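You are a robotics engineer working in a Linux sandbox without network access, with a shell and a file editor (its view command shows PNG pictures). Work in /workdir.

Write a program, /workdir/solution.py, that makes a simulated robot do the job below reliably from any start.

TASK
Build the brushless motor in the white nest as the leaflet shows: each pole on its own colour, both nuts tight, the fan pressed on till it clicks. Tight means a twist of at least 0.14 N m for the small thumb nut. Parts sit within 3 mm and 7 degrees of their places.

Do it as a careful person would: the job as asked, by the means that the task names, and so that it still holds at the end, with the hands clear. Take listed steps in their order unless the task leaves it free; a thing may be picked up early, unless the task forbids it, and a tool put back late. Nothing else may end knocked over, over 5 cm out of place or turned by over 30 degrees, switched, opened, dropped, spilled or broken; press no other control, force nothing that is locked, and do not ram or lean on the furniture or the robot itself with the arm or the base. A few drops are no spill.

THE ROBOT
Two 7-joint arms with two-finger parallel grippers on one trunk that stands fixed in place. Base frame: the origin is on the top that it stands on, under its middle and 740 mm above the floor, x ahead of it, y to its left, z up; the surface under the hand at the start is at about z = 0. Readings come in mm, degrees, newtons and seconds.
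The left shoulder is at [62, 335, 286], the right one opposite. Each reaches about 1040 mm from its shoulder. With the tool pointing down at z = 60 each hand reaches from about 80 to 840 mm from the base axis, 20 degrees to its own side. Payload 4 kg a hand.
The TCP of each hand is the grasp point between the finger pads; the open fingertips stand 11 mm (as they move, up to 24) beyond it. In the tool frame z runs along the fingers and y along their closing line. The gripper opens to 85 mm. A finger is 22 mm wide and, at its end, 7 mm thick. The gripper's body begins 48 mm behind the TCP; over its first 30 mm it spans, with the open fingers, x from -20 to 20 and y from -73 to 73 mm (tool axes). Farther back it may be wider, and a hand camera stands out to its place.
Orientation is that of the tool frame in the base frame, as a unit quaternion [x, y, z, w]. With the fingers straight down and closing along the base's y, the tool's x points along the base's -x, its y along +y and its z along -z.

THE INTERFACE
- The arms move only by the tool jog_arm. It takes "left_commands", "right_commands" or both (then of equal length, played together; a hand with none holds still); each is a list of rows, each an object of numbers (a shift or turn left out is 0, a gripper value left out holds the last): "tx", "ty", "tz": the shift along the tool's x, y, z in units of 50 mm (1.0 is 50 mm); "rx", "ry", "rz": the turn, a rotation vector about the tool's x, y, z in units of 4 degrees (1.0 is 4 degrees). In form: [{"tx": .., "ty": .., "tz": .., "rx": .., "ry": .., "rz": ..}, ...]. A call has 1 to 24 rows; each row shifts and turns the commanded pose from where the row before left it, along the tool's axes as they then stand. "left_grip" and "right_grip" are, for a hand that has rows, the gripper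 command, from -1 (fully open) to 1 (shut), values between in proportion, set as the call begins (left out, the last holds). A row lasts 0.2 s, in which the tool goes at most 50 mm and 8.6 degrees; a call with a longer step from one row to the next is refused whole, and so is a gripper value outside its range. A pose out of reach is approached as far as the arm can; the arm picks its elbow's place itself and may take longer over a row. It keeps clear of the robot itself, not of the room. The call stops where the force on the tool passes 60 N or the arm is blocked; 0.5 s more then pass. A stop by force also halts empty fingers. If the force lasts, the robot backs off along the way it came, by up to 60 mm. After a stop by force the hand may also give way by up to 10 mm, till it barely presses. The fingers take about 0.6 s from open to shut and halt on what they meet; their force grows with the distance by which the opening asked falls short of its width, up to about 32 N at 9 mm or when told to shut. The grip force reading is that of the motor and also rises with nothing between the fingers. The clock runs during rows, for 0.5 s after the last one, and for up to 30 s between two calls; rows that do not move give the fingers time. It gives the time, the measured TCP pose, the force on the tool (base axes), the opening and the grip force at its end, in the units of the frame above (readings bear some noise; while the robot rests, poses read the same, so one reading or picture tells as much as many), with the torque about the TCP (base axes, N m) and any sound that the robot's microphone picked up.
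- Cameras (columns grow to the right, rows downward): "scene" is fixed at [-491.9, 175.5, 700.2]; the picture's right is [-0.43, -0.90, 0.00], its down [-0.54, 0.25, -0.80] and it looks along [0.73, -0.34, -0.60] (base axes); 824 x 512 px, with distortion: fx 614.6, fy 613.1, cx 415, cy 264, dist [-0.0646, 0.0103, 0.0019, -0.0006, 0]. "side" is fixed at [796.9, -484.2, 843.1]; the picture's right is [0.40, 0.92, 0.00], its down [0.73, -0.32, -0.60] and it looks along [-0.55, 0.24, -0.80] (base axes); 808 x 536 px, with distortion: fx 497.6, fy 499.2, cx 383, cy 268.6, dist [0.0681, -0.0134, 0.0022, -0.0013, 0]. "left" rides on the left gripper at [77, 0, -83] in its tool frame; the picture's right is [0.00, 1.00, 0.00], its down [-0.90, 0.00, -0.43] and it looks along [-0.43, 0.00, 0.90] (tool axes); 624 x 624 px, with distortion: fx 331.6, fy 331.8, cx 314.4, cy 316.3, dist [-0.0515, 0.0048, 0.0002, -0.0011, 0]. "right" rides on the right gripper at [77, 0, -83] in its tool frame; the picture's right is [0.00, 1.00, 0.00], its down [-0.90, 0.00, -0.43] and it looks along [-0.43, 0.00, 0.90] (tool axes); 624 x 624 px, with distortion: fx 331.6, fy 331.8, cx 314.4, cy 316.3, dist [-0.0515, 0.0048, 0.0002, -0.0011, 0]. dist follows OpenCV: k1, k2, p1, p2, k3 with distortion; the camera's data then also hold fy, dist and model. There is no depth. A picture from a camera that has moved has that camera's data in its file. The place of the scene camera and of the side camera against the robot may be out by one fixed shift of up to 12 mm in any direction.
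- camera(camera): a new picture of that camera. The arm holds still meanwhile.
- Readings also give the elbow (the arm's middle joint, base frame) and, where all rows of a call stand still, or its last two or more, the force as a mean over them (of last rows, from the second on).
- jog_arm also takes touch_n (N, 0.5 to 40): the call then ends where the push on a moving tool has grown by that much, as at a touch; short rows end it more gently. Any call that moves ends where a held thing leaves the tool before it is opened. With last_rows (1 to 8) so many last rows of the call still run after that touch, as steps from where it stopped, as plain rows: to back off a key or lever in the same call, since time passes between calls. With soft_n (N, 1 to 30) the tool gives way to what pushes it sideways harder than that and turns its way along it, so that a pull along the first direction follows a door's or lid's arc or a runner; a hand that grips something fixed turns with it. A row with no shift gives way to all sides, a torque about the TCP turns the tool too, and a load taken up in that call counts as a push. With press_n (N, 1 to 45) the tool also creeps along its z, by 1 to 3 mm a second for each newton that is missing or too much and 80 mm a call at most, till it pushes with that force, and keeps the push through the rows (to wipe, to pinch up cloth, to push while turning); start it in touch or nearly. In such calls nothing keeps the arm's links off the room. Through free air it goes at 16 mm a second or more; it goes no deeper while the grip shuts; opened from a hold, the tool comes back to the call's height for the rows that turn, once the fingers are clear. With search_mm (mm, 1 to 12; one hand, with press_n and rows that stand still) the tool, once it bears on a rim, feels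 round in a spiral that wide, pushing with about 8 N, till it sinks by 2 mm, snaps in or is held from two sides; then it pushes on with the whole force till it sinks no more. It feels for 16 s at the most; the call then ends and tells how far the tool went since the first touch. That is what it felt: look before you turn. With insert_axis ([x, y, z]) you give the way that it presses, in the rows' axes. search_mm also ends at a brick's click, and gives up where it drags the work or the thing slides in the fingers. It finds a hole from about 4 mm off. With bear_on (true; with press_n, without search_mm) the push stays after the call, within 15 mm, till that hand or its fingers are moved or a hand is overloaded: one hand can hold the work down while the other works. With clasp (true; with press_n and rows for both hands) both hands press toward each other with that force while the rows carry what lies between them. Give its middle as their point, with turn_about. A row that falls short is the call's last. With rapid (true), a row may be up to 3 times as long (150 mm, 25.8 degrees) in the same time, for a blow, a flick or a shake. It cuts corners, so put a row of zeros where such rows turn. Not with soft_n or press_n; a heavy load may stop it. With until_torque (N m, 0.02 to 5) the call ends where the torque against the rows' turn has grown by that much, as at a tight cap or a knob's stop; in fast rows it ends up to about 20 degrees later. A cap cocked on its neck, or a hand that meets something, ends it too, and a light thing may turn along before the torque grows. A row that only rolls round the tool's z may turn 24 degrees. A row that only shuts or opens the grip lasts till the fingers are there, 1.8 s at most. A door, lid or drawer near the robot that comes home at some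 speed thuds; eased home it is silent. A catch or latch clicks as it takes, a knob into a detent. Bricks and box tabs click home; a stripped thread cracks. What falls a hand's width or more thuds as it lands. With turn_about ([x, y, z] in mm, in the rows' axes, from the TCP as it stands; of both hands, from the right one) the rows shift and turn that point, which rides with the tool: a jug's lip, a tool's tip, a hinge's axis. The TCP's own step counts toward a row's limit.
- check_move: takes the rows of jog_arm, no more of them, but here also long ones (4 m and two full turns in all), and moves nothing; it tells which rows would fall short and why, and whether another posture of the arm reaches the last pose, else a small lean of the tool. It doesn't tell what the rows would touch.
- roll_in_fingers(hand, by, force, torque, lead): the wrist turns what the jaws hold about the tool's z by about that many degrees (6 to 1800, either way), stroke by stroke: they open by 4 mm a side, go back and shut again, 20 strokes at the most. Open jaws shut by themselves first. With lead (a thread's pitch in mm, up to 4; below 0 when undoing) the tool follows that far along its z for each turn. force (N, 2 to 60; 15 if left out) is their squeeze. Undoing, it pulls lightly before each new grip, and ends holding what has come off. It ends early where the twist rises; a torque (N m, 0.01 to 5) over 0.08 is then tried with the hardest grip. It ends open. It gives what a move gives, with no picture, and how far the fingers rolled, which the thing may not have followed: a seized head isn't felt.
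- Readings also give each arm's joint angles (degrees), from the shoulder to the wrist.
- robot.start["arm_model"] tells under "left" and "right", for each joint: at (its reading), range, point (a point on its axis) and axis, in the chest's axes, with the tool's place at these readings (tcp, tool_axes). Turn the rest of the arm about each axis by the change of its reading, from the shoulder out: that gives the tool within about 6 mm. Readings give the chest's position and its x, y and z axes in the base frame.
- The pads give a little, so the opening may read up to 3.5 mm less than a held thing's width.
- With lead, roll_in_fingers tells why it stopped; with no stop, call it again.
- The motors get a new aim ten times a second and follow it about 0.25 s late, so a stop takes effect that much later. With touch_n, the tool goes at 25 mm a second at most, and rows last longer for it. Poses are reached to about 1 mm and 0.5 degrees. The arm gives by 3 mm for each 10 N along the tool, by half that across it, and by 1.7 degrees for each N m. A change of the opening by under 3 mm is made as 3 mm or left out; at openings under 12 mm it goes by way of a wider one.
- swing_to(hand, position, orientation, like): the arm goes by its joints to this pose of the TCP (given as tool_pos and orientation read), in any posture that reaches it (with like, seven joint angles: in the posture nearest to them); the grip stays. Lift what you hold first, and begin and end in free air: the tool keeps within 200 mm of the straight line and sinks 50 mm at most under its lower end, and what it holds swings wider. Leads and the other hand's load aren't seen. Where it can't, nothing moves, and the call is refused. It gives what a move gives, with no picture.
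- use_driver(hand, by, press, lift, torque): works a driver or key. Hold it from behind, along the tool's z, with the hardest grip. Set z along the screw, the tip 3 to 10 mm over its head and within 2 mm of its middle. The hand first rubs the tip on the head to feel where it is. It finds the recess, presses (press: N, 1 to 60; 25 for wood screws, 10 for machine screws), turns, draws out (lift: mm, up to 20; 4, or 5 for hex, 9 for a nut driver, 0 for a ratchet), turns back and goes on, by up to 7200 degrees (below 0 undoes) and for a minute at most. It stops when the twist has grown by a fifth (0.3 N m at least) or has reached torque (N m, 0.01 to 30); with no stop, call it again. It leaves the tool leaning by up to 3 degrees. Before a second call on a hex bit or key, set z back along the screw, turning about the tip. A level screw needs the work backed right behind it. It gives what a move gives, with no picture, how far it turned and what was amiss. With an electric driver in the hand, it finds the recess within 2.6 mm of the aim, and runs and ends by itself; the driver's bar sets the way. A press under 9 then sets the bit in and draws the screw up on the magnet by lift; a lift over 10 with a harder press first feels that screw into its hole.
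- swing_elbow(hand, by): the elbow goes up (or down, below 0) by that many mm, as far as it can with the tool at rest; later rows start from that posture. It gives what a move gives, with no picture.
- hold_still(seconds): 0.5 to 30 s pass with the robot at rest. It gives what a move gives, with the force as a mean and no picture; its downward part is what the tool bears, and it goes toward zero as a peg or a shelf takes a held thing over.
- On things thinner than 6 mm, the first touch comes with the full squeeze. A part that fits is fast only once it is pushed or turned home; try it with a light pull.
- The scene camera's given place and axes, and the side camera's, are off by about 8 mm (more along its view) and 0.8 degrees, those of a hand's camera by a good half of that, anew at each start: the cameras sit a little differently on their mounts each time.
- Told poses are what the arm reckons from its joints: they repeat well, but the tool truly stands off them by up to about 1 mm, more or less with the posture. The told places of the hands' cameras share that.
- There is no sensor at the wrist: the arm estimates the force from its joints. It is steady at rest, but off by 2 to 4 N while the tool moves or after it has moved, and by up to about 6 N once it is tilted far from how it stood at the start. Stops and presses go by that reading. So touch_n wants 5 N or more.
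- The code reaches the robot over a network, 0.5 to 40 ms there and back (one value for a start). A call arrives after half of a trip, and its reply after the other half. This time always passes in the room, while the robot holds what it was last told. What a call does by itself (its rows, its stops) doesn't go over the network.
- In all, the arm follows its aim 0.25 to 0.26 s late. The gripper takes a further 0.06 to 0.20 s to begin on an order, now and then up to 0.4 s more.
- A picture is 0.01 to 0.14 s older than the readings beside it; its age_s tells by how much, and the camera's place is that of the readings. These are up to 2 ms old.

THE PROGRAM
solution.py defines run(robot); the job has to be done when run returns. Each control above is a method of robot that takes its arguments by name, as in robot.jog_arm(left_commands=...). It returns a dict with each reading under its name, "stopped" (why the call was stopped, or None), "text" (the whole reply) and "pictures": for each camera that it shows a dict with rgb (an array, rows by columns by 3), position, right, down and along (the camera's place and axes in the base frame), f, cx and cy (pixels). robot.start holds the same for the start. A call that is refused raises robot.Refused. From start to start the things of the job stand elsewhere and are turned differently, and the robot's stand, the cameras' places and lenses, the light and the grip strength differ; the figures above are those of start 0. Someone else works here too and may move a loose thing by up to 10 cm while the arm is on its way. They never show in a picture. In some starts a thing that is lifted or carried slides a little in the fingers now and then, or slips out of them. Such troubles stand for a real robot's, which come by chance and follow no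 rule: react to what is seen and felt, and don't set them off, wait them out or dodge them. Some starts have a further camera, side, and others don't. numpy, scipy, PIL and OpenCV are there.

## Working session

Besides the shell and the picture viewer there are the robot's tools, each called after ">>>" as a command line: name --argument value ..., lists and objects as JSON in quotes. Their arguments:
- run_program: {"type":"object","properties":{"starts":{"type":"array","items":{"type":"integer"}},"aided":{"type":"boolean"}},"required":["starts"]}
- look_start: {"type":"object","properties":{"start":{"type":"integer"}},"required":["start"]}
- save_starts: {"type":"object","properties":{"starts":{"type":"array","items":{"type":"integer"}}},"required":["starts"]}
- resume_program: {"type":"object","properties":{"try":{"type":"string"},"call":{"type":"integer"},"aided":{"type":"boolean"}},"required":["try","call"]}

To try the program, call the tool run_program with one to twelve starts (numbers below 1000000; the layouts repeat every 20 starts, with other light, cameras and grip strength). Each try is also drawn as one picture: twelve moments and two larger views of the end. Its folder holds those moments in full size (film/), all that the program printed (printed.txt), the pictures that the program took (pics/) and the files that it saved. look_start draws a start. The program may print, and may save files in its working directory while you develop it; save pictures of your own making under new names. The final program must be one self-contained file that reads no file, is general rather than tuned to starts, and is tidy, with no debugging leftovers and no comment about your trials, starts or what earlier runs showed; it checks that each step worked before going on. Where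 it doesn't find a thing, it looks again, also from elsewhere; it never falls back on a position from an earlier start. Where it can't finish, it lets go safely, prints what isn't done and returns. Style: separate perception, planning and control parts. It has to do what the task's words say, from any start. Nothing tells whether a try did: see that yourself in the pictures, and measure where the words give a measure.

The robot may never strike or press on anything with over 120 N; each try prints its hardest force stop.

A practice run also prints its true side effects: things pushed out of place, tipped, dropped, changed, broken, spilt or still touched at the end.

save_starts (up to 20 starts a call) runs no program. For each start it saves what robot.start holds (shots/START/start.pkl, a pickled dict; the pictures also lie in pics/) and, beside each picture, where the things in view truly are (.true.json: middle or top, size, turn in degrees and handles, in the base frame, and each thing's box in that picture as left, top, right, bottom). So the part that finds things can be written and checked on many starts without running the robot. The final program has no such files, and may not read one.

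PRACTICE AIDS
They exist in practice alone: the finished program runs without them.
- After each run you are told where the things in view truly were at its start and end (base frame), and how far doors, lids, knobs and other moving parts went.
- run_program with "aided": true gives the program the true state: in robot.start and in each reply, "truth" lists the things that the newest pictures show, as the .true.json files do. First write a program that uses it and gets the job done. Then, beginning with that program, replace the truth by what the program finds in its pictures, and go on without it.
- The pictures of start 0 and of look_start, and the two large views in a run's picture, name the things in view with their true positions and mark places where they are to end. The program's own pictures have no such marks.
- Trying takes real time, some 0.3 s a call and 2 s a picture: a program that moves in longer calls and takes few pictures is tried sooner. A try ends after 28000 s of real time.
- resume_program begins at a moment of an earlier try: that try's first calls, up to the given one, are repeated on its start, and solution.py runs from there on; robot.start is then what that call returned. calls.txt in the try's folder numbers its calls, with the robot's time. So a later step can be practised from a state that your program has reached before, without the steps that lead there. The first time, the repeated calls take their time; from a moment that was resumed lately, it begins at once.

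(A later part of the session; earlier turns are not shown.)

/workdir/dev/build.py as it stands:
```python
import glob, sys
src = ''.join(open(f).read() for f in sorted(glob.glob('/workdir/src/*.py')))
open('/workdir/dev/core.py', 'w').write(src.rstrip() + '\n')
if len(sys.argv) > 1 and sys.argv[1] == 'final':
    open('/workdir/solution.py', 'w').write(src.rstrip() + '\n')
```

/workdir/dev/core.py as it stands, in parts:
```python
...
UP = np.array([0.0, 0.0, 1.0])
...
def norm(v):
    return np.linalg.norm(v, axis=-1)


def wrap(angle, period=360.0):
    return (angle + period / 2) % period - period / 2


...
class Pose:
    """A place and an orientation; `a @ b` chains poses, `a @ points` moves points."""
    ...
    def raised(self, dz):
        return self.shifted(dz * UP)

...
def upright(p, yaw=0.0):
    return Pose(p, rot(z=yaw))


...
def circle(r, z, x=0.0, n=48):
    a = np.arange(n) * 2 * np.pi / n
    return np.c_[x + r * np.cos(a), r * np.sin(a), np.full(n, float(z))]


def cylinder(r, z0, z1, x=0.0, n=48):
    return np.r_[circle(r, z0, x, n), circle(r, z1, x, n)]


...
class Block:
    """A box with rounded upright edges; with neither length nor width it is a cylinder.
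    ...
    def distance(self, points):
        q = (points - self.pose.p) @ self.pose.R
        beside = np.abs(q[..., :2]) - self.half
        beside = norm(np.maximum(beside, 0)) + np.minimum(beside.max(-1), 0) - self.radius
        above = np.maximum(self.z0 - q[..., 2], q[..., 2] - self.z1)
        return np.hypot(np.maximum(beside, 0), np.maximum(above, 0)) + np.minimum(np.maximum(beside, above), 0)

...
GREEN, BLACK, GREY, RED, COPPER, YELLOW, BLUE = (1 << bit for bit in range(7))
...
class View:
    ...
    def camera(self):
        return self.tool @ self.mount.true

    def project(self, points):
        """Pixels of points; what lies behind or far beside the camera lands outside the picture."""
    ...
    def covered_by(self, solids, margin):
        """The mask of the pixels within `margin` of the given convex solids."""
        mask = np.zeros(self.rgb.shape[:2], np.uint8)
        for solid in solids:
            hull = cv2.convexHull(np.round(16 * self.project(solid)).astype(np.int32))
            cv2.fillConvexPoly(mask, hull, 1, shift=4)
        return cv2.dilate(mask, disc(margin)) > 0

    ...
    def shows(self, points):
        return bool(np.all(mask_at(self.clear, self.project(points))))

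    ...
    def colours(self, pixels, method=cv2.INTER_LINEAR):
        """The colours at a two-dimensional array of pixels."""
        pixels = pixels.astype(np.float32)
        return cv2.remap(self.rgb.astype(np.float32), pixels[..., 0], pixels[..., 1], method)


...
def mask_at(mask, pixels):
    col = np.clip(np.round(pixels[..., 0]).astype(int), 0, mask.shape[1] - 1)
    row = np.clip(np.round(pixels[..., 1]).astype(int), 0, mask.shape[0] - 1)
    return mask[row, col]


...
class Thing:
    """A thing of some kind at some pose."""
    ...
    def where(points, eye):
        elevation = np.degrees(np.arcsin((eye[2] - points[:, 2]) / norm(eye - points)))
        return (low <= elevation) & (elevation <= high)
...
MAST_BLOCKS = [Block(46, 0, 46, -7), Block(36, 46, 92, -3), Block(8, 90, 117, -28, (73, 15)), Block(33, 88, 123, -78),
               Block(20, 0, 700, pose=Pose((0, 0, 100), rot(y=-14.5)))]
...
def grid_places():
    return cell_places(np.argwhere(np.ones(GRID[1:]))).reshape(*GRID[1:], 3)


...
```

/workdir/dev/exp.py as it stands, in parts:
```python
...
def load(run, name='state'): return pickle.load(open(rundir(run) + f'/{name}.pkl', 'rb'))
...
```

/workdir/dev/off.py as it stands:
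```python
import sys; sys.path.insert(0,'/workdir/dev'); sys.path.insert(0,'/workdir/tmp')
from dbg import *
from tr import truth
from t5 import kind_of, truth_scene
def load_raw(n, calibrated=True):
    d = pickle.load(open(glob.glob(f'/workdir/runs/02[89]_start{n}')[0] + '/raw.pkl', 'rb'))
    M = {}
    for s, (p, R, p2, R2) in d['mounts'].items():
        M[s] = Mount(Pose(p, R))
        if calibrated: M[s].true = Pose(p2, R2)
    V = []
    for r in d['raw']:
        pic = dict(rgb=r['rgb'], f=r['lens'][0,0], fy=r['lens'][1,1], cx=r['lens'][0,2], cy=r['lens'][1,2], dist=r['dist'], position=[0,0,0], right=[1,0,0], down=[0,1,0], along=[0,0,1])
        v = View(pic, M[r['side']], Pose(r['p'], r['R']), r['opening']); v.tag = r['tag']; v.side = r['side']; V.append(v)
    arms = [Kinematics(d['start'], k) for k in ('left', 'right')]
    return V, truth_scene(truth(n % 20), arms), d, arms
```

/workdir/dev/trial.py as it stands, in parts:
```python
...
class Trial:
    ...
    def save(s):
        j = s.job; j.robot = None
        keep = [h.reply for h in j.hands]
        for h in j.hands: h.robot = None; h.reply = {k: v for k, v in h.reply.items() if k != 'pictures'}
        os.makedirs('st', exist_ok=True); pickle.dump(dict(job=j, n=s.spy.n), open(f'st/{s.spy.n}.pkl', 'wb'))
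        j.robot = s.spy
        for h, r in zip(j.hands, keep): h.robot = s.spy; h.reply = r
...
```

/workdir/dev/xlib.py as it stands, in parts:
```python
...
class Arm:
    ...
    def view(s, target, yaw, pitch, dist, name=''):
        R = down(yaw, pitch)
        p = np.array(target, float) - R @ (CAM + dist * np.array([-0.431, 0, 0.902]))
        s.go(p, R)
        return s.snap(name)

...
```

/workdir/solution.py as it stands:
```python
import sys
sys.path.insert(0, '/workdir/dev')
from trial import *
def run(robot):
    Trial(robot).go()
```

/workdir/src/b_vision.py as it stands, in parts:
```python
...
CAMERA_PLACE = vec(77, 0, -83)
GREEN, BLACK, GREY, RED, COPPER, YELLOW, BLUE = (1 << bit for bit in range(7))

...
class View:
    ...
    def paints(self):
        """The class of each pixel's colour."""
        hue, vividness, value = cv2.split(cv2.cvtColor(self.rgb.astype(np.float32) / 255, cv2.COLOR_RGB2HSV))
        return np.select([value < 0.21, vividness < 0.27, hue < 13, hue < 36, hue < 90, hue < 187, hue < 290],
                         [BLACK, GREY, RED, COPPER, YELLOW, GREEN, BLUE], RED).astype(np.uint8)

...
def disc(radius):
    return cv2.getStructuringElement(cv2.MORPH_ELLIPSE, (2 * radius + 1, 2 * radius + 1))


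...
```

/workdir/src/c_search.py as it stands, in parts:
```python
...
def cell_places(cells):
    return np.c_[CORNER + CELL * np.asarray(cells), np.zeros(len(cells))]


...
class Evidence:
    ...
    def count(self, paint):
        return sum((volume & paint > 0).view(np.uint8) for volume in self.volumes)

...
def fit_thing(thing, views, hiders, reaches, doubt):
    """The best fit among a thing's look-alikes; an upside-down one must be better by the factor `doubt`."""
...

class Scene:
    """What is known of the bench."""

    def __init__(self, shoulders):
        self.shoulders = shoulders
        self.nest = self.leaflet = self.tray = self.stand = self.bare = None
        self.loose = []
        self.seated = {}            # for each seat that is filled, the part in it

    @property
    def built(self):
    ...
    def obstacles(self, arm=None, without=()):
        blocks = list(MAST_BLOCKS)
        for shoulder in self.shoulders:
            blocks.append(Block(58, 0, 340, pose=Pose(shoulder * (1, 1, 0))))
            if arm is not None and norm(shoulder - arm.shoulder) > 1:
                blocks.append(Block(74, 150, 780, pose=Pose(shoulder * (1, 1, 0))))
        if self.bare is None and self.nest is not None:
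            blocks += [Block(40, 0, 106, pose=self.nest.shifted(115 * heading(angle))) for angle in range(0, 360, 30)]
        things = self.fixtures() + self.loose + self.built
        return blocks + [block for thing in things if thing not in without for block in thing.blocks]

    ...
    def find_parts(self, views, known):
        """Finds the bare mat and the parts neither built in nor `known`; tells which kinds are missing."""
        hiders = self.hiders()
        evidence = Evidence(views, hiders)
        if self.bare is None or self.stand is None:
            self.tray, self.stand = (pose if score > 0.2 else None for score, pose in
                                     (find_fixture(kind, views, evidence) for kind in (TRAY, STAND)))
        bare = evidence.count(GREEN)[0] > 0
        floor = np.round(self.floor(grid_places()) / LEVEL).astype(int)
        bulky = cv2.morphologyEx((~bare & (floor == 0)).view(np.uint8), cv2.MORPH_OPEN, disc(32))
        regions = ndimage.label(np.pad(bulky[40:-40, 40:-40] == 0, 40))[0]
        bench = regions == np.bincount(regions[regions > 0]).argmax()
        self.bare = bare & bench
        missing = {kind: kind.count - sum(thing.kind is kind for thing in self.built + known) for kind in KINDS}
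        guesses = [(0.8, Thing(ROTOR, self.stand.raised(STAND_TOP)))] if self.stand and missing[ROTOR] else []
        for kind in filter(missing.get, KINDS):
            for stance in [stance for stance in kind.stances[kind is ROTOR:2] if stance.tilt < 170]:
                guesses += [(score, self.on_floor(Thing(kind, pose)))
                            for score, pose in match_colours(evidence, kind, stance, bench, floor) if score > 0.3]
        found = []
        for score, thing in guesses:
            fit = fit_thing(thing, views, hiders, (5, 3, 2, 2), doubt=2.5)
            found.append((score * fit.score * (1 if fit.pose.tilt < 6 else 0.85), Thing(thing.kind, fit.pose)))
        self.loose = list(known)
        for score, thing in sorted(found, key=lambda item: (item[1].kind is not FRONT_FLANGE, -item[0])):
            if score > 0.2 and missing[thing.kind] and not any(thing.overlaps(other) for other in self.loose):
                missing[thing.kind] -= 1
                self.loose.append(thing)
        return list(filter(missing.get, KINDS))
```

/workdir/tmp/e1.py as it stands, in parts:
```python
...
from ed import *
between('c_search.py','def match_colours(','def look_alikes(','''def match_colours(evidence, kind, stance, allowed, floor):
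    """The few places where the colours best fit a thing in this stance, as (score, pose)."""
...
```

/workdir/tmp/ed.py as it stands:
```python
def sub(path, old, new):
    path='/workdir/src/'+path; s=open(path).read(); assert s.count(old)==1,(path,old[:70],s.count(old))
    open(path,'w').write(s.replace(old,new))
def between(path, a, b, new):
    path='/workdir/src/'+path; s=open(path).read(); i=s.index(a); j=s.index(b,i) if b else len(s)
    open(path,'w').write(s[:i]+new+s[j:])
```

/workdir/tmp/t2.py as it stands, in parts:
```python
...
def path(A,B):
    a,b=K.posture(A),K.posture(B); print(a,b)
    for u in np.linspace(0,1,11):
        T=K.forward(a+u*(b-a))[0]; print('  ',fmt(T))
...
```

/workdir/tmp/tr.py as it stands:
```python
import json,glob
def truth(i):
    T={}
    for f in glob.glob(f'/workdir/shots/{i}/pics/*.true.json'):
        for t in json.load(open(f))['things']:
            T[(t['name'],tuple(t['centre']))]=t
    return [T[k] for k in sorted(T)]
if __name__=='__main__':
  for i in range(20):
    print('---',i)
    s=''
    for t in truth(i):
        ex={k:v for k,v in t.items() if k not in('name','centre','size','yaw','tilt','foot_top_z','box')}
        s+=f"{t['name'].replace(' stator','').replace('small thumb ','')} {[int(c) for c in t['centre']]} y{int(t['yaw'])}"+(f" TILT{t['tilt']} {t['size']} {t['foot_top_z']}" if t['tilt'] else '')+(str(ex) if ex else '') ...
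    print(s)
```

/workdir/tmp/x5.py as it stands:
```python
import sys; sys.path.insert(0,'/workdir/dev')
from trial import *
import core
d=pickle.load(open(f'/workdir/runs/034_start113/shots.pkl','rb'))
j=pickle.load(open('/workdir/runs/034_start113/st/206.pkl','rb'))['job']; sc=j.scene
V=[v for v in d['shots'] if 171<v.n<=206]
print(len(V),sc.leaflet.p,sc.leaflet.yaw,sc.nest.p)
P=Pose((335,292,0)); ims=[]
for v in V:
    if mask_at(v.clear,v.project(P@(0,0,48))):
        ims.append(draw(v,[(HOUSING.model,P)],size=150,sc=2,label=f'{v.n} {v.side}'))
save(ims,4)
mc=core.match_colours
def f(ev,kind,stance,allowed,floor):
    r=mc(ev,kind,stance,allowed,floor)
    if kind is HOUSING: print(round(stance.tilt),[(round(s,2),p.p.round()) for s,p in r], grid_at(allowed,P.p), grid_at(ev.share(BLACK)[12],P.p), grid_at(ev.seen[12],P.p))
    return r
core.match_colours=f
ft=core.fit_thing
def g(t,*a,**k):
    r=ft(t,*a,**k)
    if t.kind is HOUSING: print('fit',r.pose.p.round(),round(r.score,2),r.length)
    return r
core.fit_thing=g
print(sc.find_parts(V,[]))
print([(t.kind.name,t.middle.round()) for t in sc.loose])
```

View /workdir/tmp/a.png

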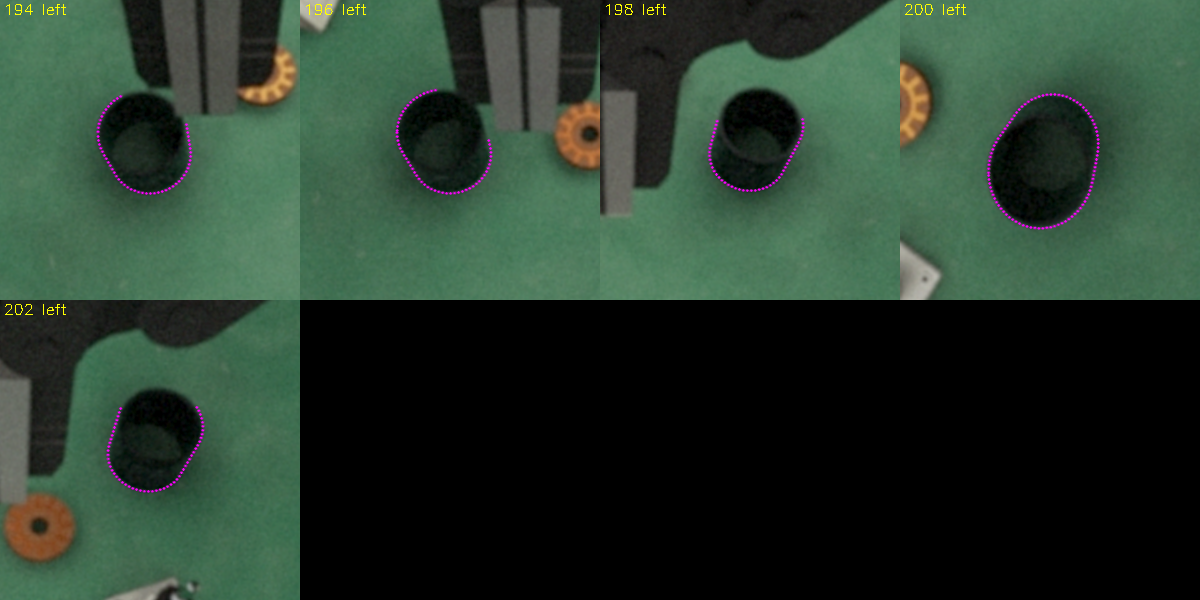

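```bash
cd /workdir; cat tmp/u10.py; cat > tmp/x6.py <<'EOF'
import sys; sys.path.insert(0,'/workdir/dev')
from trial import *
d=pickle.load(open(f'/workdir/runs/034_start113/shots.pkl','rb'))
V=[v for v in d['shots'] if v.n in (194,198,200)]
P=Pose((335,292,0)); ims=[]
pal=np.zeros((256,3),np.uint8)
for k,c in ((GREEN,(0,160,0)),(BLACK,(0,0,0)),(GREY,(200,200,200)),(RED,(255,0,0)),(COPPER,(200,110,40)),(YELLOW,(255,255,0)),(BLUE,(0,0,255))): pal[k]=c
for v in V:
    ims+= [v.rgb,pal[v.paints]]
    hsv=cv2.cvtColor(v.rgb.astype(np.float32)/255,cv2.COLOR_RGB2HSV)
    m=v.covered_by([P@cylinder(28,0,47)],0); ring=v.covered_by([P@cylinder(28,0,47)],12)&~v.covered_by([P@cylinder(28,0,47)],2)&v.clear
    print(v.n,'mat',np.median(hsv[...,2][v.paints==GREEN]),'housing',np.percentile(hsv[m][:,2],[10,50,90]),np.percentile(hsv[m][:,1],[10,50,90]),'ring',np.percentile(hsv[ring][:,2],[10,50,90]),np.percentile(hsv[ring][:,1],[10,50,90]))
save([cv2.resize(i,(450,450)) for i in ims[::2]+ims[1::2]],3)
EOF
python3 tmp/x6.py; cat tmp/u13a.txt tmp/u13b.txt
```

```text
import sys,time,collections; sys.path.insert(0,'/workdir/dev')
from off import *
for n in map(int,sys.argv[1:]):
  V,ts,d,arms=load_raw(n); S=[v for v in V if v.tag=='survey']; t0=time.time()
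  sc=Scene(ts.shoulders); sc.nest,sc.leaflet=ts.nest,ts.leaflet
  miss=sc.find_parts(S,[]); out=''
  for th in sc.loose:
    m=min((t for t in ts.loose if t.kind is th.kind),key=lambda t:norm(t.middle-th.middle)); e=th.middle-m.middle
    dy=wrap(th.pose.yaw-m.pose.yaw,th.kind.period) if th.stands and th.kind.period>30 else 0
    if norm(e)>2.5 or abs(dy)>5 or th.stands!=m.stands: out+=f' {th.kind.name}{e.round(1)}{dy:.0f}'
  print(n,f'{time.time()-t0:.1f}s',(ts.nest.inv@sc.tray).p[:2].round(),[k.name for k in miss] or '',out)
  if n in (76,): 
    cv2.imwrite('tmp/a.png',(sc.bare*200+(sc.floor(grid_places())>0)*100).clip(0,255).astype(np.uint8)[::-1,::-1])
194 mat 0.38039216 housing [0.02 0.06 0.13] [0.31 0.47 1.  ] ring [0.21 0.28 0.34] [0.42 0.46 0.49]
198 mat 0.39607844 housing [0.01 0.04 0.15] [0.2  0.47 1.  ] ring [0.22 0.27 0.34] [0.41 0.45 0.49]
200 mat 0.34901962 housing [0.02 0.06 0.11] [0.3  0.45 0.8 ] ring [0.2  0.28 0.33] [0.42 0.46 0.5 ]
70  | blue pole 1 [ 185 -362]->[ 170 -220] t0 pitch-10 w24/40 c21 3s [59s]
```

View /workdir/tmp/a.png

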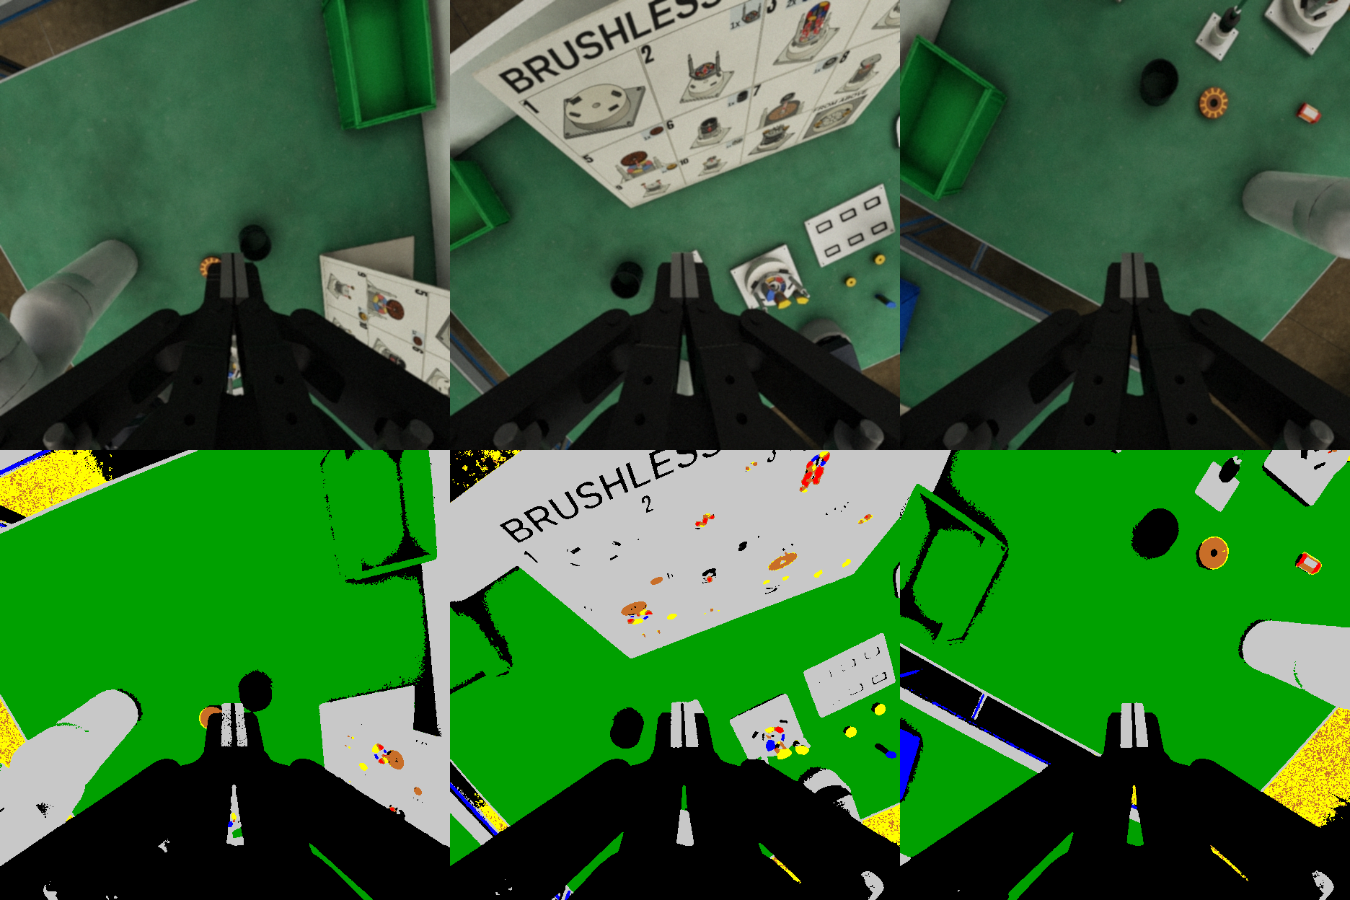

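```bash
cd /workdir; cat > tmp/e4.py <<'EOF'
import sys; sys.path.insert(0,'/workdir/tmp')
from ed import *
sub('c_search.py','''            fit = fit_thing(thing, views, hiders, (5, 3, 2, 2), doubt=2.5)
''','''            fit = fit_thing(thing, views, hiders, (5, 3, 2, 2), doubt=2.5)
            if fit.score < 0.5:
                fit = max(fit, fit_thing(thing, views, hiders, (18, 12, 8, 5, 3, 2), doubt=2.5), key=lambda fit: fit.score)
''')
EOF
python3 tmp/e4.py; python3 dev/build.py; python3 tmp/x5.py | tail -22; sleep 400; cat tmp/u13a.txt tmp/u13b.txt
```

```text
16 [426.63   9.96   0.  ] -6.962468753946027 [199.23  49.69   0.  ]
0 [(np.float64(0.55), array([336., 310.,   0.])), (np.float64(0.5), array([620., 234.,   0.])), (np.float64(0.48), array([620., 596.,   0.])), (np.float64(0.48), array([628., 458.,   0.]))] True 0.971 5
90 [(np.float64(0.63), array([347., 313.,  27.])), (np.float64(0.59), array([593., 691.,  27.])), (np.float64(0.58), array([308., 310.,  27.])), (np.float64(0.57), array([628., 565.,  27.]))] True 0.971 5
fit [336. 299.  -0.] 0.14 660.0
fit [335. 292.  -0.] 0.84 631.5
fit [621. 232.   0.] 0.06 385.5
fit [621. 230.  -0.] 0.08 378.0
fit [622. 594.   0.] 0.06 327.0
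fit [615. 604.  -0.] 0.13 324.0
fit [621. 462.  -0.] 0.16 681.0
fit [640. 461.   0.] 0.15 649.5
fit [325. 269.  27.] 0.25 715.5
fit [348. 310.  27.] 0.26 715.5
fit [562. 655.  27.] 0.05 229.5
fit [567. 666.  27.] 0.03 201.0
fit [340. 344.  27.] 0.03 669.0
fit [312. 286.  27.] 0.15 649.5
fit [598. 603.  27.] 0.04 397.5
fit [587. 611.  27.] 0.26 306.0
[]
[('red pole', array([  25., -260.,   18.])), ('yellow pole', array([138.,   9.,  18.])), ('blue pole', array([  34., -155.,   18.])), ('bearing', array([38., 81.,  3.])), ('rear flange', array([ 354., -296.,    4.])), ('rotor', array([294., 175.,  56.])), ('fan', array([-25., 273.,   7.])), ('thumb nut', array([ 109., -103.,    7.])), ('thumb nut', array([ 129., -172.,    7.])), ('red pole', array([ 91., 179.,   6.])), ('connection ring', array([242., 261.,   7.])), ('housing', array([335., 292.,  24.]))]
60  | housing -1 [ 74 207]->[230 100] t0 pitch-10 w56/72 c19 45s [102s]
61  [52s]
62  | red pole 1 [ 142 -344]->[  70 -160] t0 pitch50 w12/28 c56 3s [48s]
63  | red pole 1 [ 256 -160]->[ 130 -140] t0 pitch-20 w24/31 c41 3s | thumb nut 1 [ 150 -316]->[ 150 -180] t0 pitch-20 w20/36 c23 9s [56s]
64  | red pole 1 [ 243 -134]->[ 130 -160] t0 pitch-20 w24/40 c21 3s | fan -1 [128 231]->[ 90 120] t0 pitch-10 w44/60 c15 26s [106s]
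65  | front flange 1 [196 489]->[450 460] t0 pitch-10 w9.5/26 c43 7s | red pole -1 [43 73]->[-10 160] t0 pitch-10 w24/40 c15 5s [61s]
70  | blue pole 1 [ 185 -362]->[ 170 -220] t0 pitch-10 w24/40 c21 3s [59s]
71 ['housing'] | red pole -1 [257 -32]->[127 136] t90 pitch0 w24/40 c34 29s | red pole -1 [110 140]->[110 140] t0 pitch-20 w24/40 c18 5s | housing -1 [171 333]->[ 90 140] t0 pitch-20 w56/72 c20 39s (shun 1 housing) | thumb nut 1 [ 104 -208]->[ 170 -120] t0 pitch-10 w20/36 c19 41s (shun 2 thumb nut) [169s]
72  | front flange -1 [173 222]->[130  80] t0 pitch0 w9.5/26 c27 17s (shun 2 front flange) | blue pole -1 [ 345 -122]->[130  60] t0 pitch0 w24/40 c23 16s | yellow pole 1 [  66 -226]->[ 150 -120] t0 pitch-20 w12/28 c16 6s [101s]
73  | red pole 1 [296 -52]->[ 350 -100] t0 pitch-20 w24/40 c35 19s (shun 1 red pole) | red pole 1 [  24 -259]->[  10 -160] t0 pitch-20 w12/28 c37 4s | fan -1 [-25 272]->[150 200] t0 pitch-20 w44/60 c21 20s [94s]
```

```bash
cd /workdir; cat > tmp/e5.py <<'EOF'
import sys; sys.path.insert(0,'/workdir/tmp')
from ed import *
sub('c_search.py','''        guesses = [(0.8, Thing(ROTOR, self.stand.raised(STAND_TOP)))] if self.stand and missing[ROTOR] else []
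''','''        guesses = [(0.8, thing) for thing in self.loose]
        if self.stand and missing[ROTOR]:
            guesses.append((0.8, Thing(ROTOR, self.stand.raised(STAND_TOP))))
''')
EOF
python3 tmp/e5.py; for d in runs/034_*; do echo $d $(stat -c '%w' $d/moves.txt | cut -c12-19) $(stat -c '%y' $d/moves.txt | cut -c12-19); done; free -m; sleep 300; cat tmp/u13a.txt tmp/u13b.txt | cut -c1-260 | grep -v "^6[0-5]\|^7[0-3]"
```

```text
runs/034_start105 09:16:33 09:53:01
runs/034_start111 09:16:47 10:00:37
runs/034_start113 09:16:34 09:57:38
runs/034_start116 09:16:31 09:54:33
runs/034_start122 09:16:45 09:53:20
runs/034_start123 09:16:34 09:18:47
               total        used        free      shared  buff/cache   available
Mem:            3984         668        3091          13         449        3316
Swap:              0           0           0
66  [48s]
67  | front flange 1 [270 153]->[470 420] t0 pitch0 w9.5/26 c29 30s | red pole -1 [ 265 -378]->[ 370 -400] t0 pitch-20 w24/40 c21 3s | fan -1 [173 310]->[130 180] t0 pitch-10 w44/60 c16 43s (shun 2 fan) [119s]
68  | yellow pole 1 [ 115 -232]->[  50 -160] t0 pitch-30 w24/40 c27 4s [61s]
74  | yellow pole 1 [ 246 -110]->[ 130 -140] t0 pitch-30 w24/40 c31 3s [74s]
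75  | front flange 1 [94 55]->[250   0] t0 pitch0 w56/72 c34 1s | fan 1 [281 419]->[350 260] t0 pitch-20 w44/60 c19 17s [69s]
76  | red pole 1 [ 116 -230]->[ 190 -160] t0 pitch-10 w24/40 c18 9s | blue pole 1 [  22 -218]->[ 210 -140] t0 pitch40 w12/28 c32 11s | red pole 1 [-85  38]->[-150 -120] t0 pitch60 w12/28 c62 15s (shun 2 red pole) | rear flange -1 [-129 -242]->[230 280] t0 pitc
```

```bash
cd /workdir; cat > tmp/x7.py <<'EOF'
import sys; sys.path.insert(0,'/workdir/dev')
from off import *
ims=[]
for n in range(60,80):
    V,ts,d,arms=load_raw(n); S=[v for v in V if v.tag=='survey']
    H=[]
    for v in S:
        hsv=cv2.cvtColor(v.rgb.astype(np.float32)/255,cv2.COLOR_RGB2HSV); m=(v.paints==GREEN)&v.clear; H.append(hsv[m][::7,1])
    h=np.histogram(np.concatenate(H),np.arange(0.25,1.051,0.05))[0]; print(n,(h*1000//h.sum()))
    if n in (65,67,60,76):
        G=grid_places(); acc=[]
        for v in S:
            px=v.project(G); ok=mask_at(v.clear,px)&(norm(G-v.camera.p*(1,1,0))<1.4*v.camera.p[2]); c=v.colours(px); c[~ok]=np.nan; acc.append(c)
        im=np.nan_to_num(np.nanmedian(acc,0)).astype(np.uint8)
        for p in ((450,460),(470,420)): cv2.circle(im,tuple(((vec(*p)-CORNER)/CELL).astype(int)[::-1]),20,(255,0,255),1)
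        ims.append(np.ascontiguousarray(im[::-1,::-1]))
save(ims,2)
EOF
python3 tmp/x7.py 2>/dev/null
```

```text
60 [  2  11  98 436 325  91  12   2   2   2   4   2   1   3   1   0]
61 [  1   2   7  89 485 310  79   4   0   0   1   4   3   3   2   0]
62 [  3  15 150 497 263  46   1   0   1   2   5   3   2   4   0   0]
63 [  1   3  13 147 525 253  34   0   0   1   3   4   2   5   1   0]
64 [  1   2   8 123 327 345 147  23   1   0   1   4   3   4   2   0]
65 [  2   5  32 345 457 132  11   0   1   2   2   1   1   2   0   0]
66 [  1   1   3  12 244 512 190  15   1   1   2   3   2   3   2   0]
67 [  2   9  87 414 347 107  12   0   0   1   2   4   2   3   1   0]
68 [  2   7  73 430 368  89   9   0   1   2   3   3   2   3   1   0]
69 [  2   6  21 254 517 160  15   0   1   2   5   3   3   3   0   0]
70 [  1   4  18 262 532 145  15   0   0   2   3   3   2   4   1   0]
71 [  1   2   3  11 187 546 209  18   1   1   2   3   3   3   2   0]
72 [  2   4  13 101 397 341 111   9   0   1   3   6   2   5   1   0]
73 [  2   5  20 206 482 205  40   2   1   3   6   5   8   8   1   0]
74 [  1   3   6  47 453 358 104   7   0   1   1   4   4   3   2   0]
75 [  4  22 208 432 245  54   4   0   1   2   5   4   5   5   1   0]
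76 [  2   7  53 368 407 126  16   0   0   0   0   4   6   4   0   0]
77 [  2   5  36 266 492 162  16   1   1   3   3   1   2   4   1   0]
78 [  1   4  25 273 490 162  23   0   0   1   2   5   2   4   1   0]
79 [  3  19 154 489 253  53   5   0   0   1   1   6   3   4   1   0]
```

View /workdir/tmp/a.png

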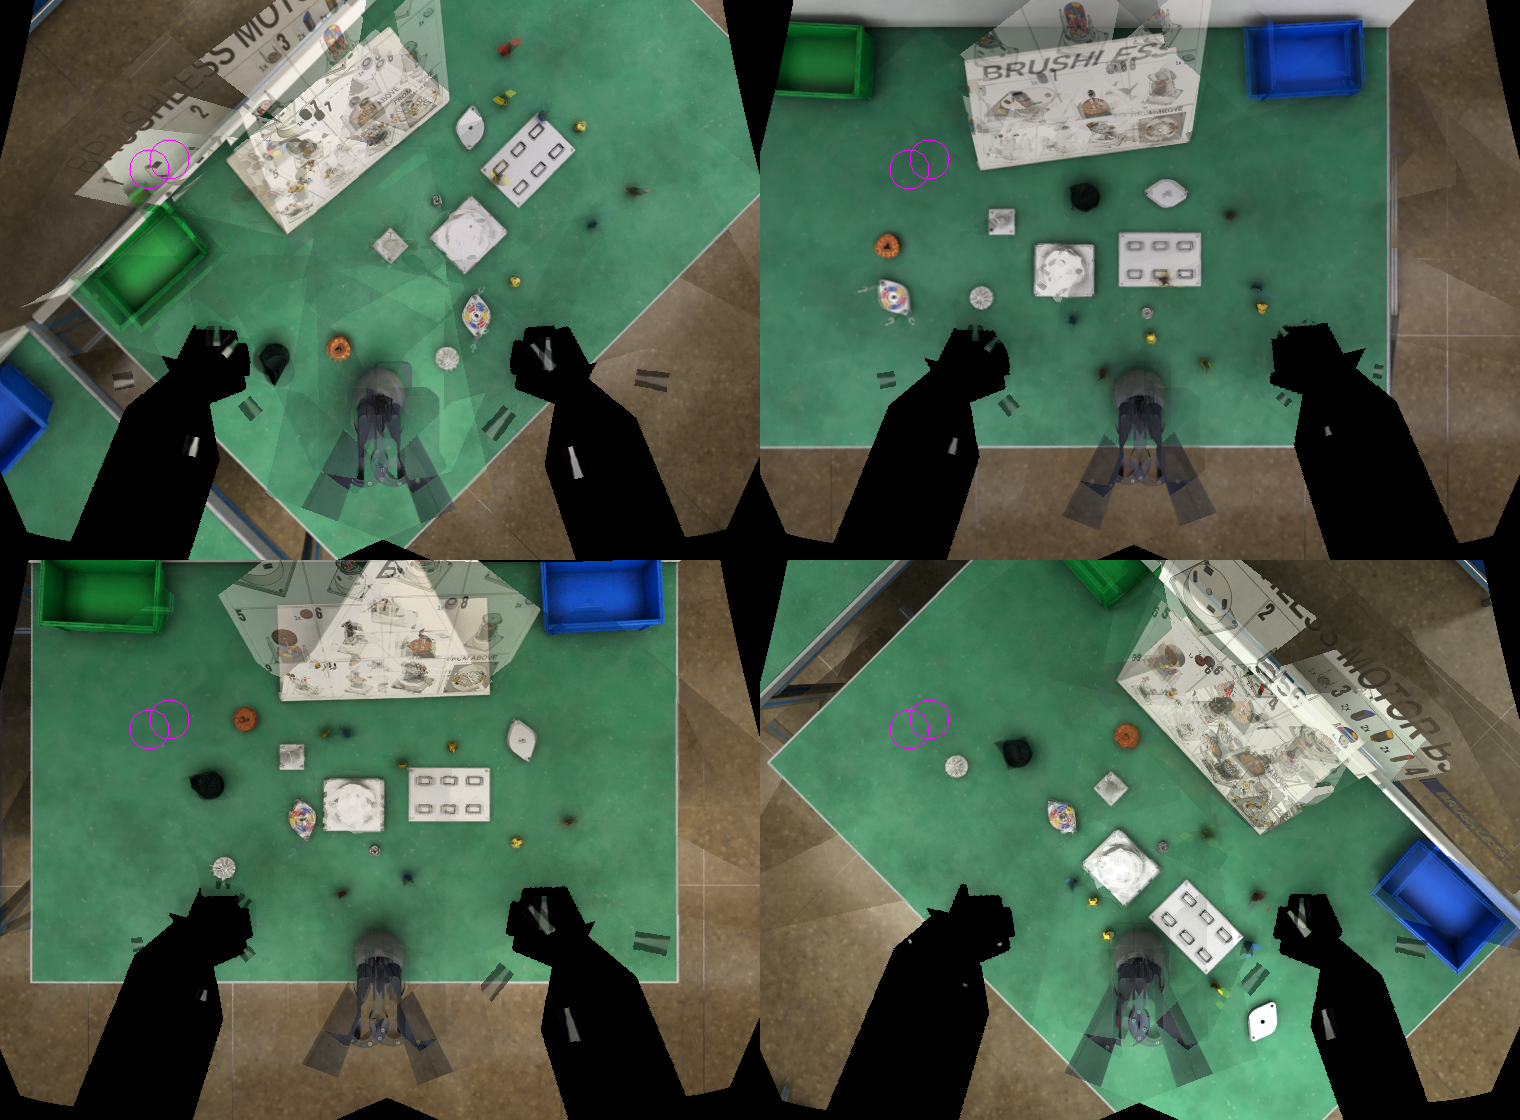

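```bash
cd /workdir; cat > tmp/e6.py <<'EOF'
import sys; sys.path.insert(0,'/workdir/tmp')
from ed import *
sub('b_vision.py','''GREEN, BLACK, GREY, RED, COPPER, YELLOW, BLUE = (1 << bit for bit in range(7))''',
'''GREEN, DEEP_GREEN, BLACK, GREY, RED, COPPER, YELLOW, BLUE = (1 << bit for bit in range(8))''')
sub('b_vision.py','''        return np.select([value < 0.21, vividness < 0.27, hue < 13, hue < 36, hue < 90, hue < 187, hue < 290],
                         [BLACK, GREY, RED, COPPER, YELLOW, GREEN, BLUE], RED).astype(np.uint8)''',
'''        green = np.where(vividness < 0.7, GREEN, DEEP_GREEN)
        return np.select([value < 0.21, vividness < 0.27, hue < 13, hue < 36, hue < 90, hue < 187, hue < 290],
                         [BLACK, GREY, RED, COPPER, YELLOW, green, BLUE], RED).astype(np.uint8)''')
sub('c_search.py','''class Scene:
    """What is known of the bench."""
''','''def find_bins(evidence):
    """Blocks for the green and blue bins at the back of the bench."""
    bins = (evidence.count(DEEP_GREEN | BLUE)[0] > evidence.count(GREEN)[0]).view(np.uint8)
    bins = cv2.morphologyEx(cv2.morphologyEx(bins, cv2.MORPH_CLOSE, disc(6)), cv2.MORPH_OPEN, disc(15))
    boxes = [cv2.minAreaRect(cell_places(contour[:, 0, ::-1])[:, :2].astype(np.float32))
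             for contour in cv2.findContours(bins, cv2.RETR_EXTERNAL, cv2.CHAIN_APPROX_SIMPLE)[0]]
    return [Block(5, 0, 80, half=np.divide(size, 2), pose=upright((*middle, 0), yaw)) for middle, size, yaw in boxes]


class Scene:
    """What is known of the bench."""
''')
sub('c_search.py','''        self.loose = []
        self.seated''','''        self.bins, self.loose = [], []
        self.seated''')
sub('c_search.py','''        blocks = list(MAST_BLOCKS)
''','''        blocks = MAST_BLOCKS + self.bins
''')
sub('c_search.py','''        bare = evidence.count(GREEN)[0] > 0
''','''        self.bins = find_bins(evidence)
        bare = evidence.count(GREEN)[0] > 0
''')
EOF
python3 tmp/e6.py; cat tmp/u13a.txt tmp/u13b.txt | cut -c1-400 | grep -v "^6[0-8]\|^7[0-5]"; pgrep -f u13.py; python3 dev/build.py; cat > tmp/x8.py <<'EOF'
import sys,time; sys.path.insert(0,'/workdir/dev')
from off import *
ims=[]
for n in map(int,sys.argv[1:]):
  V,ts,d,arms=load_raw(n); S=[v for v in V if v.tag=='survey']; t0=time.time()
  sc=Scene(ts.shoulders); sc.nest,sc.leaflet=ts.nest,ts.leaflet
  miss=sc.find_parts(S,[]); out=''
  for th in sc.loose:
    m=min((t for t in ts.loose if t.kind is th.kind),key=lambda t:norm(t.middle-th.middle)); e=th.middle-m.middle
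    dy=wrap(th.pose.yaw-m.pose.yaw,th.kind.period) if th.stands and th.kind.period>30 else 0
    if norm(e)>2.5 or abs(dy)>5 or th.stands!=m.stands: out+=f' {th.kind.name}{e.round(1)}{dy:.0f}'
  print(n,f'{time.time()-t0:.1f}s',[k.name for k in miss] or '',out,[(b.pose.p[:2].round().tolist(),b.half.round().tolist()) for b in sc.bins],flush=True)
  im=np.dstack([sc.bare*200]*3).astype(np.uint8)
  for b in sc.bins: im[b.distance(grid_places()+UP)<0,0]=255
  ims.append(cv2.resize(np.ascontiguousarray(im[::-1,::-1]),None,fx=.4,fy=.4,interpolation=cv2.INTER_AREA))
save(ims,5)
EOF
python3 tmp/x8.py $(seq 60 79)
```

```text
69 ['thumb nut'] | front flange 1 [315 349]->[470 440] t0 pitch0 w9.5/26 c29 10s | thumb nut 1 [ 164 -271]->[ 130 -120] t0 pitch-10 w20/36 c20 28s [86s]
76  | red pole 1 [ 116 -230]->[ 190 -160] t0 pitch-10 w24/40 c18 9s | blue pole 1 [  22 -218]->[ 210 -140] t0 pitch40 w12/28 c32 11s | red pole 1 [-85  38]->[-150 -120] t0 pitch60 w12/28 c62 15s (shun 2 red pole) | rear flange -1 [-129 -242]->[230 280] t0 pitch-20 w56/72 c34 36s (shun 4 rear flange) [121s]
77  | yellow pole -1 [285  16]->[ 75 108] t90 pitch-10 w36/43 c70 21s | yellow pole -1 [ 90 120]->[ 90 120] t0 pitch-20 w24/40 c29 7s [71s]
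78  | yellow pole 1 [235 -78]->[270 100] t0 pitch0 w24/40 c23 23s | red pole 1 [ 266 -119]->[270 100] t0 pitch0 w24/40 c21 18s | blue pole 1 [364 -62]->[270 100] t0 pitch0 w12/28 c30 11s | bearing 1 [ 278 -385]->[ 110 -140] t0 pitch10 w22/38 c18 11s | rear flange 1 [ 167 -246]->[  70 -140] t0 pitch0 w56/72 c19 5s [120s]
8390
60 21.7s   thumb nut[3.  0.3 0.1]0 [([-48.0, 707.0], [51.0, 110.0])]
61 24.9s   [([715.0, 447.0], [73.0, 121.0]), ([714.0, -548.0], [74.0, 136.0])]
62 25.9s   blue pole[-0.6 -0.5  0. ]-7 [([716.0, 502.0], [122.0, 72.0]), ([714.0, -501.0], [125.0, 74.0])]
63 23.3s   [([716.0, 556.0], [128.0, 72.0]), ([715.0, -445.0], [123.0, 73.0])]
64 23.0s   yellow pole[ 1.4 -2.4  0.2]-0 [([715.0, 558.0], [134.0, 73.0]), ([715.0, -448.0], [124.0, 73.0])]
65 22.8s   [([687.0, 626.0], [87.0, 52.0]), ([669.0, -333.0], [78.0, 116.0])]
66 30.8s   [([715.0, 521.0], [109.0, 73.0]), ([715.0, -447.0], [123.0, 73.0])]
67 24.5s   [([715.0, 524.0], [104.0, 73.0]), ([715.0, -445.0], [123.0, 73.0])]
68 24.5s   [([716.0, 529.0], [107.0, 72.0]), ([715.0, -444.0], [124.0, 73.0])]
69 21.5s   thumb nut[469.8 922.6   3.3]0 [([716.0, 443.0], [72.0, 121.0]), ([715.0, -554.0], [130.0, 73.0])]
70 28.2s   front flange[-2.5 -2.9 -0.1]-1 yellow pole[-2.5 -0.9 -0.1]2 fan[-2.9 -2.5  0.1]0 rotor[-1.3 -2.3  0.1]0 connection ring[-0.9 -2.1  1.6]0 [([716.0, 470.0], [110.0, 72.0]), ([715.0, -501.0], [125.0, 73.0])]
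71 30.3s   yellow pole[ 2.5 -0.9  0.3]0 [([717.0, 524.0], [108.0, 71.0]), ([714.0, -444.0], [122.0, 74.0])]
72 21.8s   [([715.0, 444.0], [122.0, 73.0]), ([715.0, -554.0], [132.0, 73.0])]
73 26.5s   red pole[-0.4  0.5  0. ]6 [([615.0, 554.0], [126.0, 72.0]), ([644.0, -441.0], [99.0, 124.0])]
74 31.8s   red pole[-3.5  1.3  0.2]-1 red pole[-2.2  1.1  0.2]0 blue pole[-3.8  0.3 -0. ]0 thumb nut[-2.2 -1.5 -0.1]0 [([716.0, 551.0], [137.0, 72.0]), ([718.0, -443.0], [76.0, 122.0])]
75 27.2s   blue pole[-3.7 -0.7 -0.1]0 yellow pole[-0.9  0.7 -0.1]10 rotor[-1.9 -2.2 -0. ]0 [([670.0, 497.0], [123.0, 74.0]), ([670.0, -499.0], [76.0, 126.0])]
76 26.7s   [([743.0, 66.0], [45.0, 78.0]), ([94.0, -621.0], [144.0, 91.0])]
77 34.7s   [([680.0, 569.0], [110.0, 71.0]), ([669.0, -387.0], [75.0, 121.0])]
78 23.9s   [([715.0, 426.0], [100.0, 73.0]), ([714.0, -551.0], [135.0, 74.0])]
79 38.3s   [([716.0, 553.0], [133.0, 72.0]), ([719.0, -447.0], [74.0, 122.0])]
```

View /workdir/tmp/a.png

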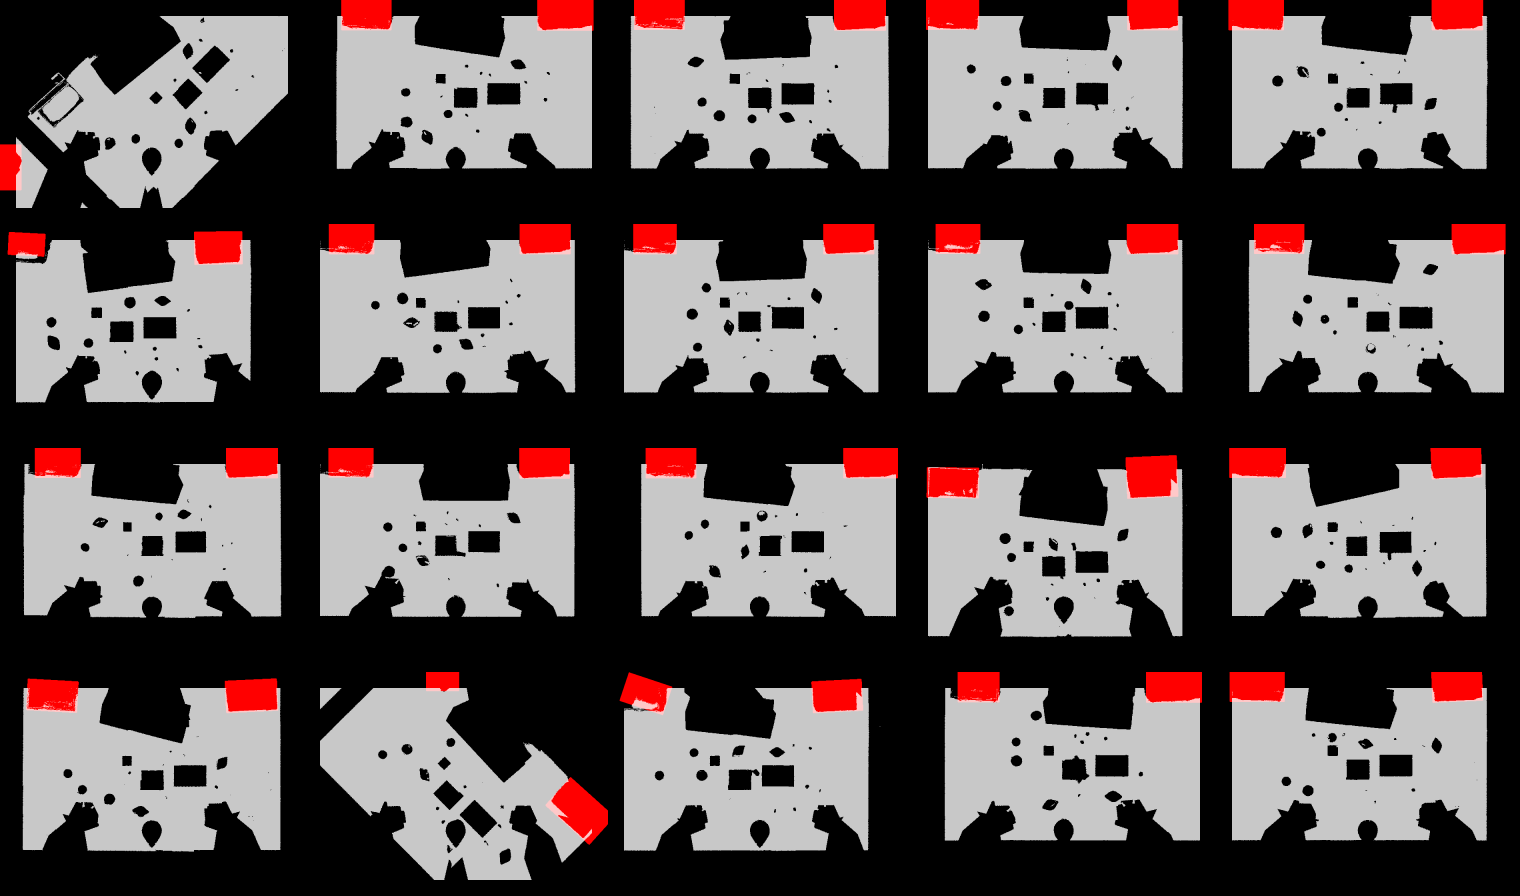

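```bash
cd /workdir; cat > tmp/x9.py <<'EOF'
import sys,time; sys.path.insert(0,'/workdir/dev')
from off import *
for n,P in ((60,(250,480,3)),(77,(660,560,3)),(65,(660,620,3)),(62,(700,500,3))):
  V,ts,d,arms=load_raw(n); S=[v for v in V if v.tag=='survey']
  for v in S:
    pts=Pose(P)@np.r_[circle(15,0),circle(30,0)]
    if v.shows(pts):
        hsv=cv2.cvtColor(v.rgb.astype(np.float32)/255,cv2.COLOR_RGB2HSV); m=(v.paints==GREEN)&v.clear
        print(n,'mat',np.percentile(hsv[m],[2,50,98],axis=0).T[:2].ravel(),'bin',np.percentile(mask_at(hsv,v.project(pts)),[10,50,90],axis=0).T[:2].ravel())
EOF
python3 tmp/x9.py
```

```text
60 mat [127.83 142.5  148.12   0.36   0.45   0.64] bin [129.77 130.94 131.77   0.54   0.59   0.62]
60 mat [135.2  142.86 145.91   0.34   0.42   0.55] bin [133.13 134.32 135.06   0.74   0.77   0.79]
77 mat [135.   148.64 150.91   0.4    0.48   0.64] bin [134.83 135.52 136.     0.7    0.74   0.77]
65 mat [138.81 149.33 151.76   0.38   0.46   0.57] bin [134.01 135.   135.72   0.68   0.72   0.75]
62 mat [128.82 136.   140.     0.33   0.42   0.51] bin [130.59 131.85 132.46   0.73   0.77   0.78]
```

```bash
cd /workdir; cat > tmp/e7.py <<'EOF'
import sys; sys.path.insert(0,'/workdir/tmp')
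from ed import *
sub('c_search.py','''    bins = (evidence.count(DEEP_GREEN | BLUE)[0] > evidence.count(GREEN)[0]).view(np.uint8)''','''    bins = (2 * evidence.count(DEEP_GREEN | BLUE)[0] > evidence.count(GREEN)[0]).view(np.uint8)''')
sub('c_search.py','''            if fit.score < 0.5:
                fit = max(fit, fit_thing(thing, views, hiders, (18, 12, 8, 5, 3, 2), doubt=2.5), key=lambda fit: fit.score)
''','''            if fit.score < 0.5 < (wider := fit_thing(thing, views, hiders, (18, 12, 8, 5, 3, 2), doubt=2.5)).score:
                fit = wider
''')
EOF
python3 tmp/e7.py; python3 dev/build.py; tail -1 tmp/u13b.txt; python3 tmp/x8.py 60 65 69 71 76 77
```

```text
79  | fan 1 [242 407]->[350 300] t0 pitch-20 w44/60 c19 20s [67s]
60 19.2s   thumb nut[3.  0.3 0.1]0 [([256.0, 470.0], [88.0, 126.0]), ([-48.0, 707.0], [51.0, 110.0])]
65 19.5s   [([687.0, 626.0], [87.0, 52.0]), ([671.0, -331.0], [79.0, 122.0])]
69 20.3s ['thumb nut']  [([716.0, 443.0], [121.0, 72.0]), ([714.0, -550.0], [134.0, 74.0])]
71 31.3s   yellow pole[ 2.5 -0.9  0.3]0 [([716.0, 522.0], [110.0, 72.0]), ([714.0, -444.0], [122.0, 74.0])]
76 30.6s   [([741.0, 63.0], [47.0, 81.0]), ([94.0, -621.0], [144.0, 91.0])]
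77 36.6s   [([680.0, 569.0], [110.0, 71.0]), ([668.0, -388.0], [75.0, 122.0])]
```

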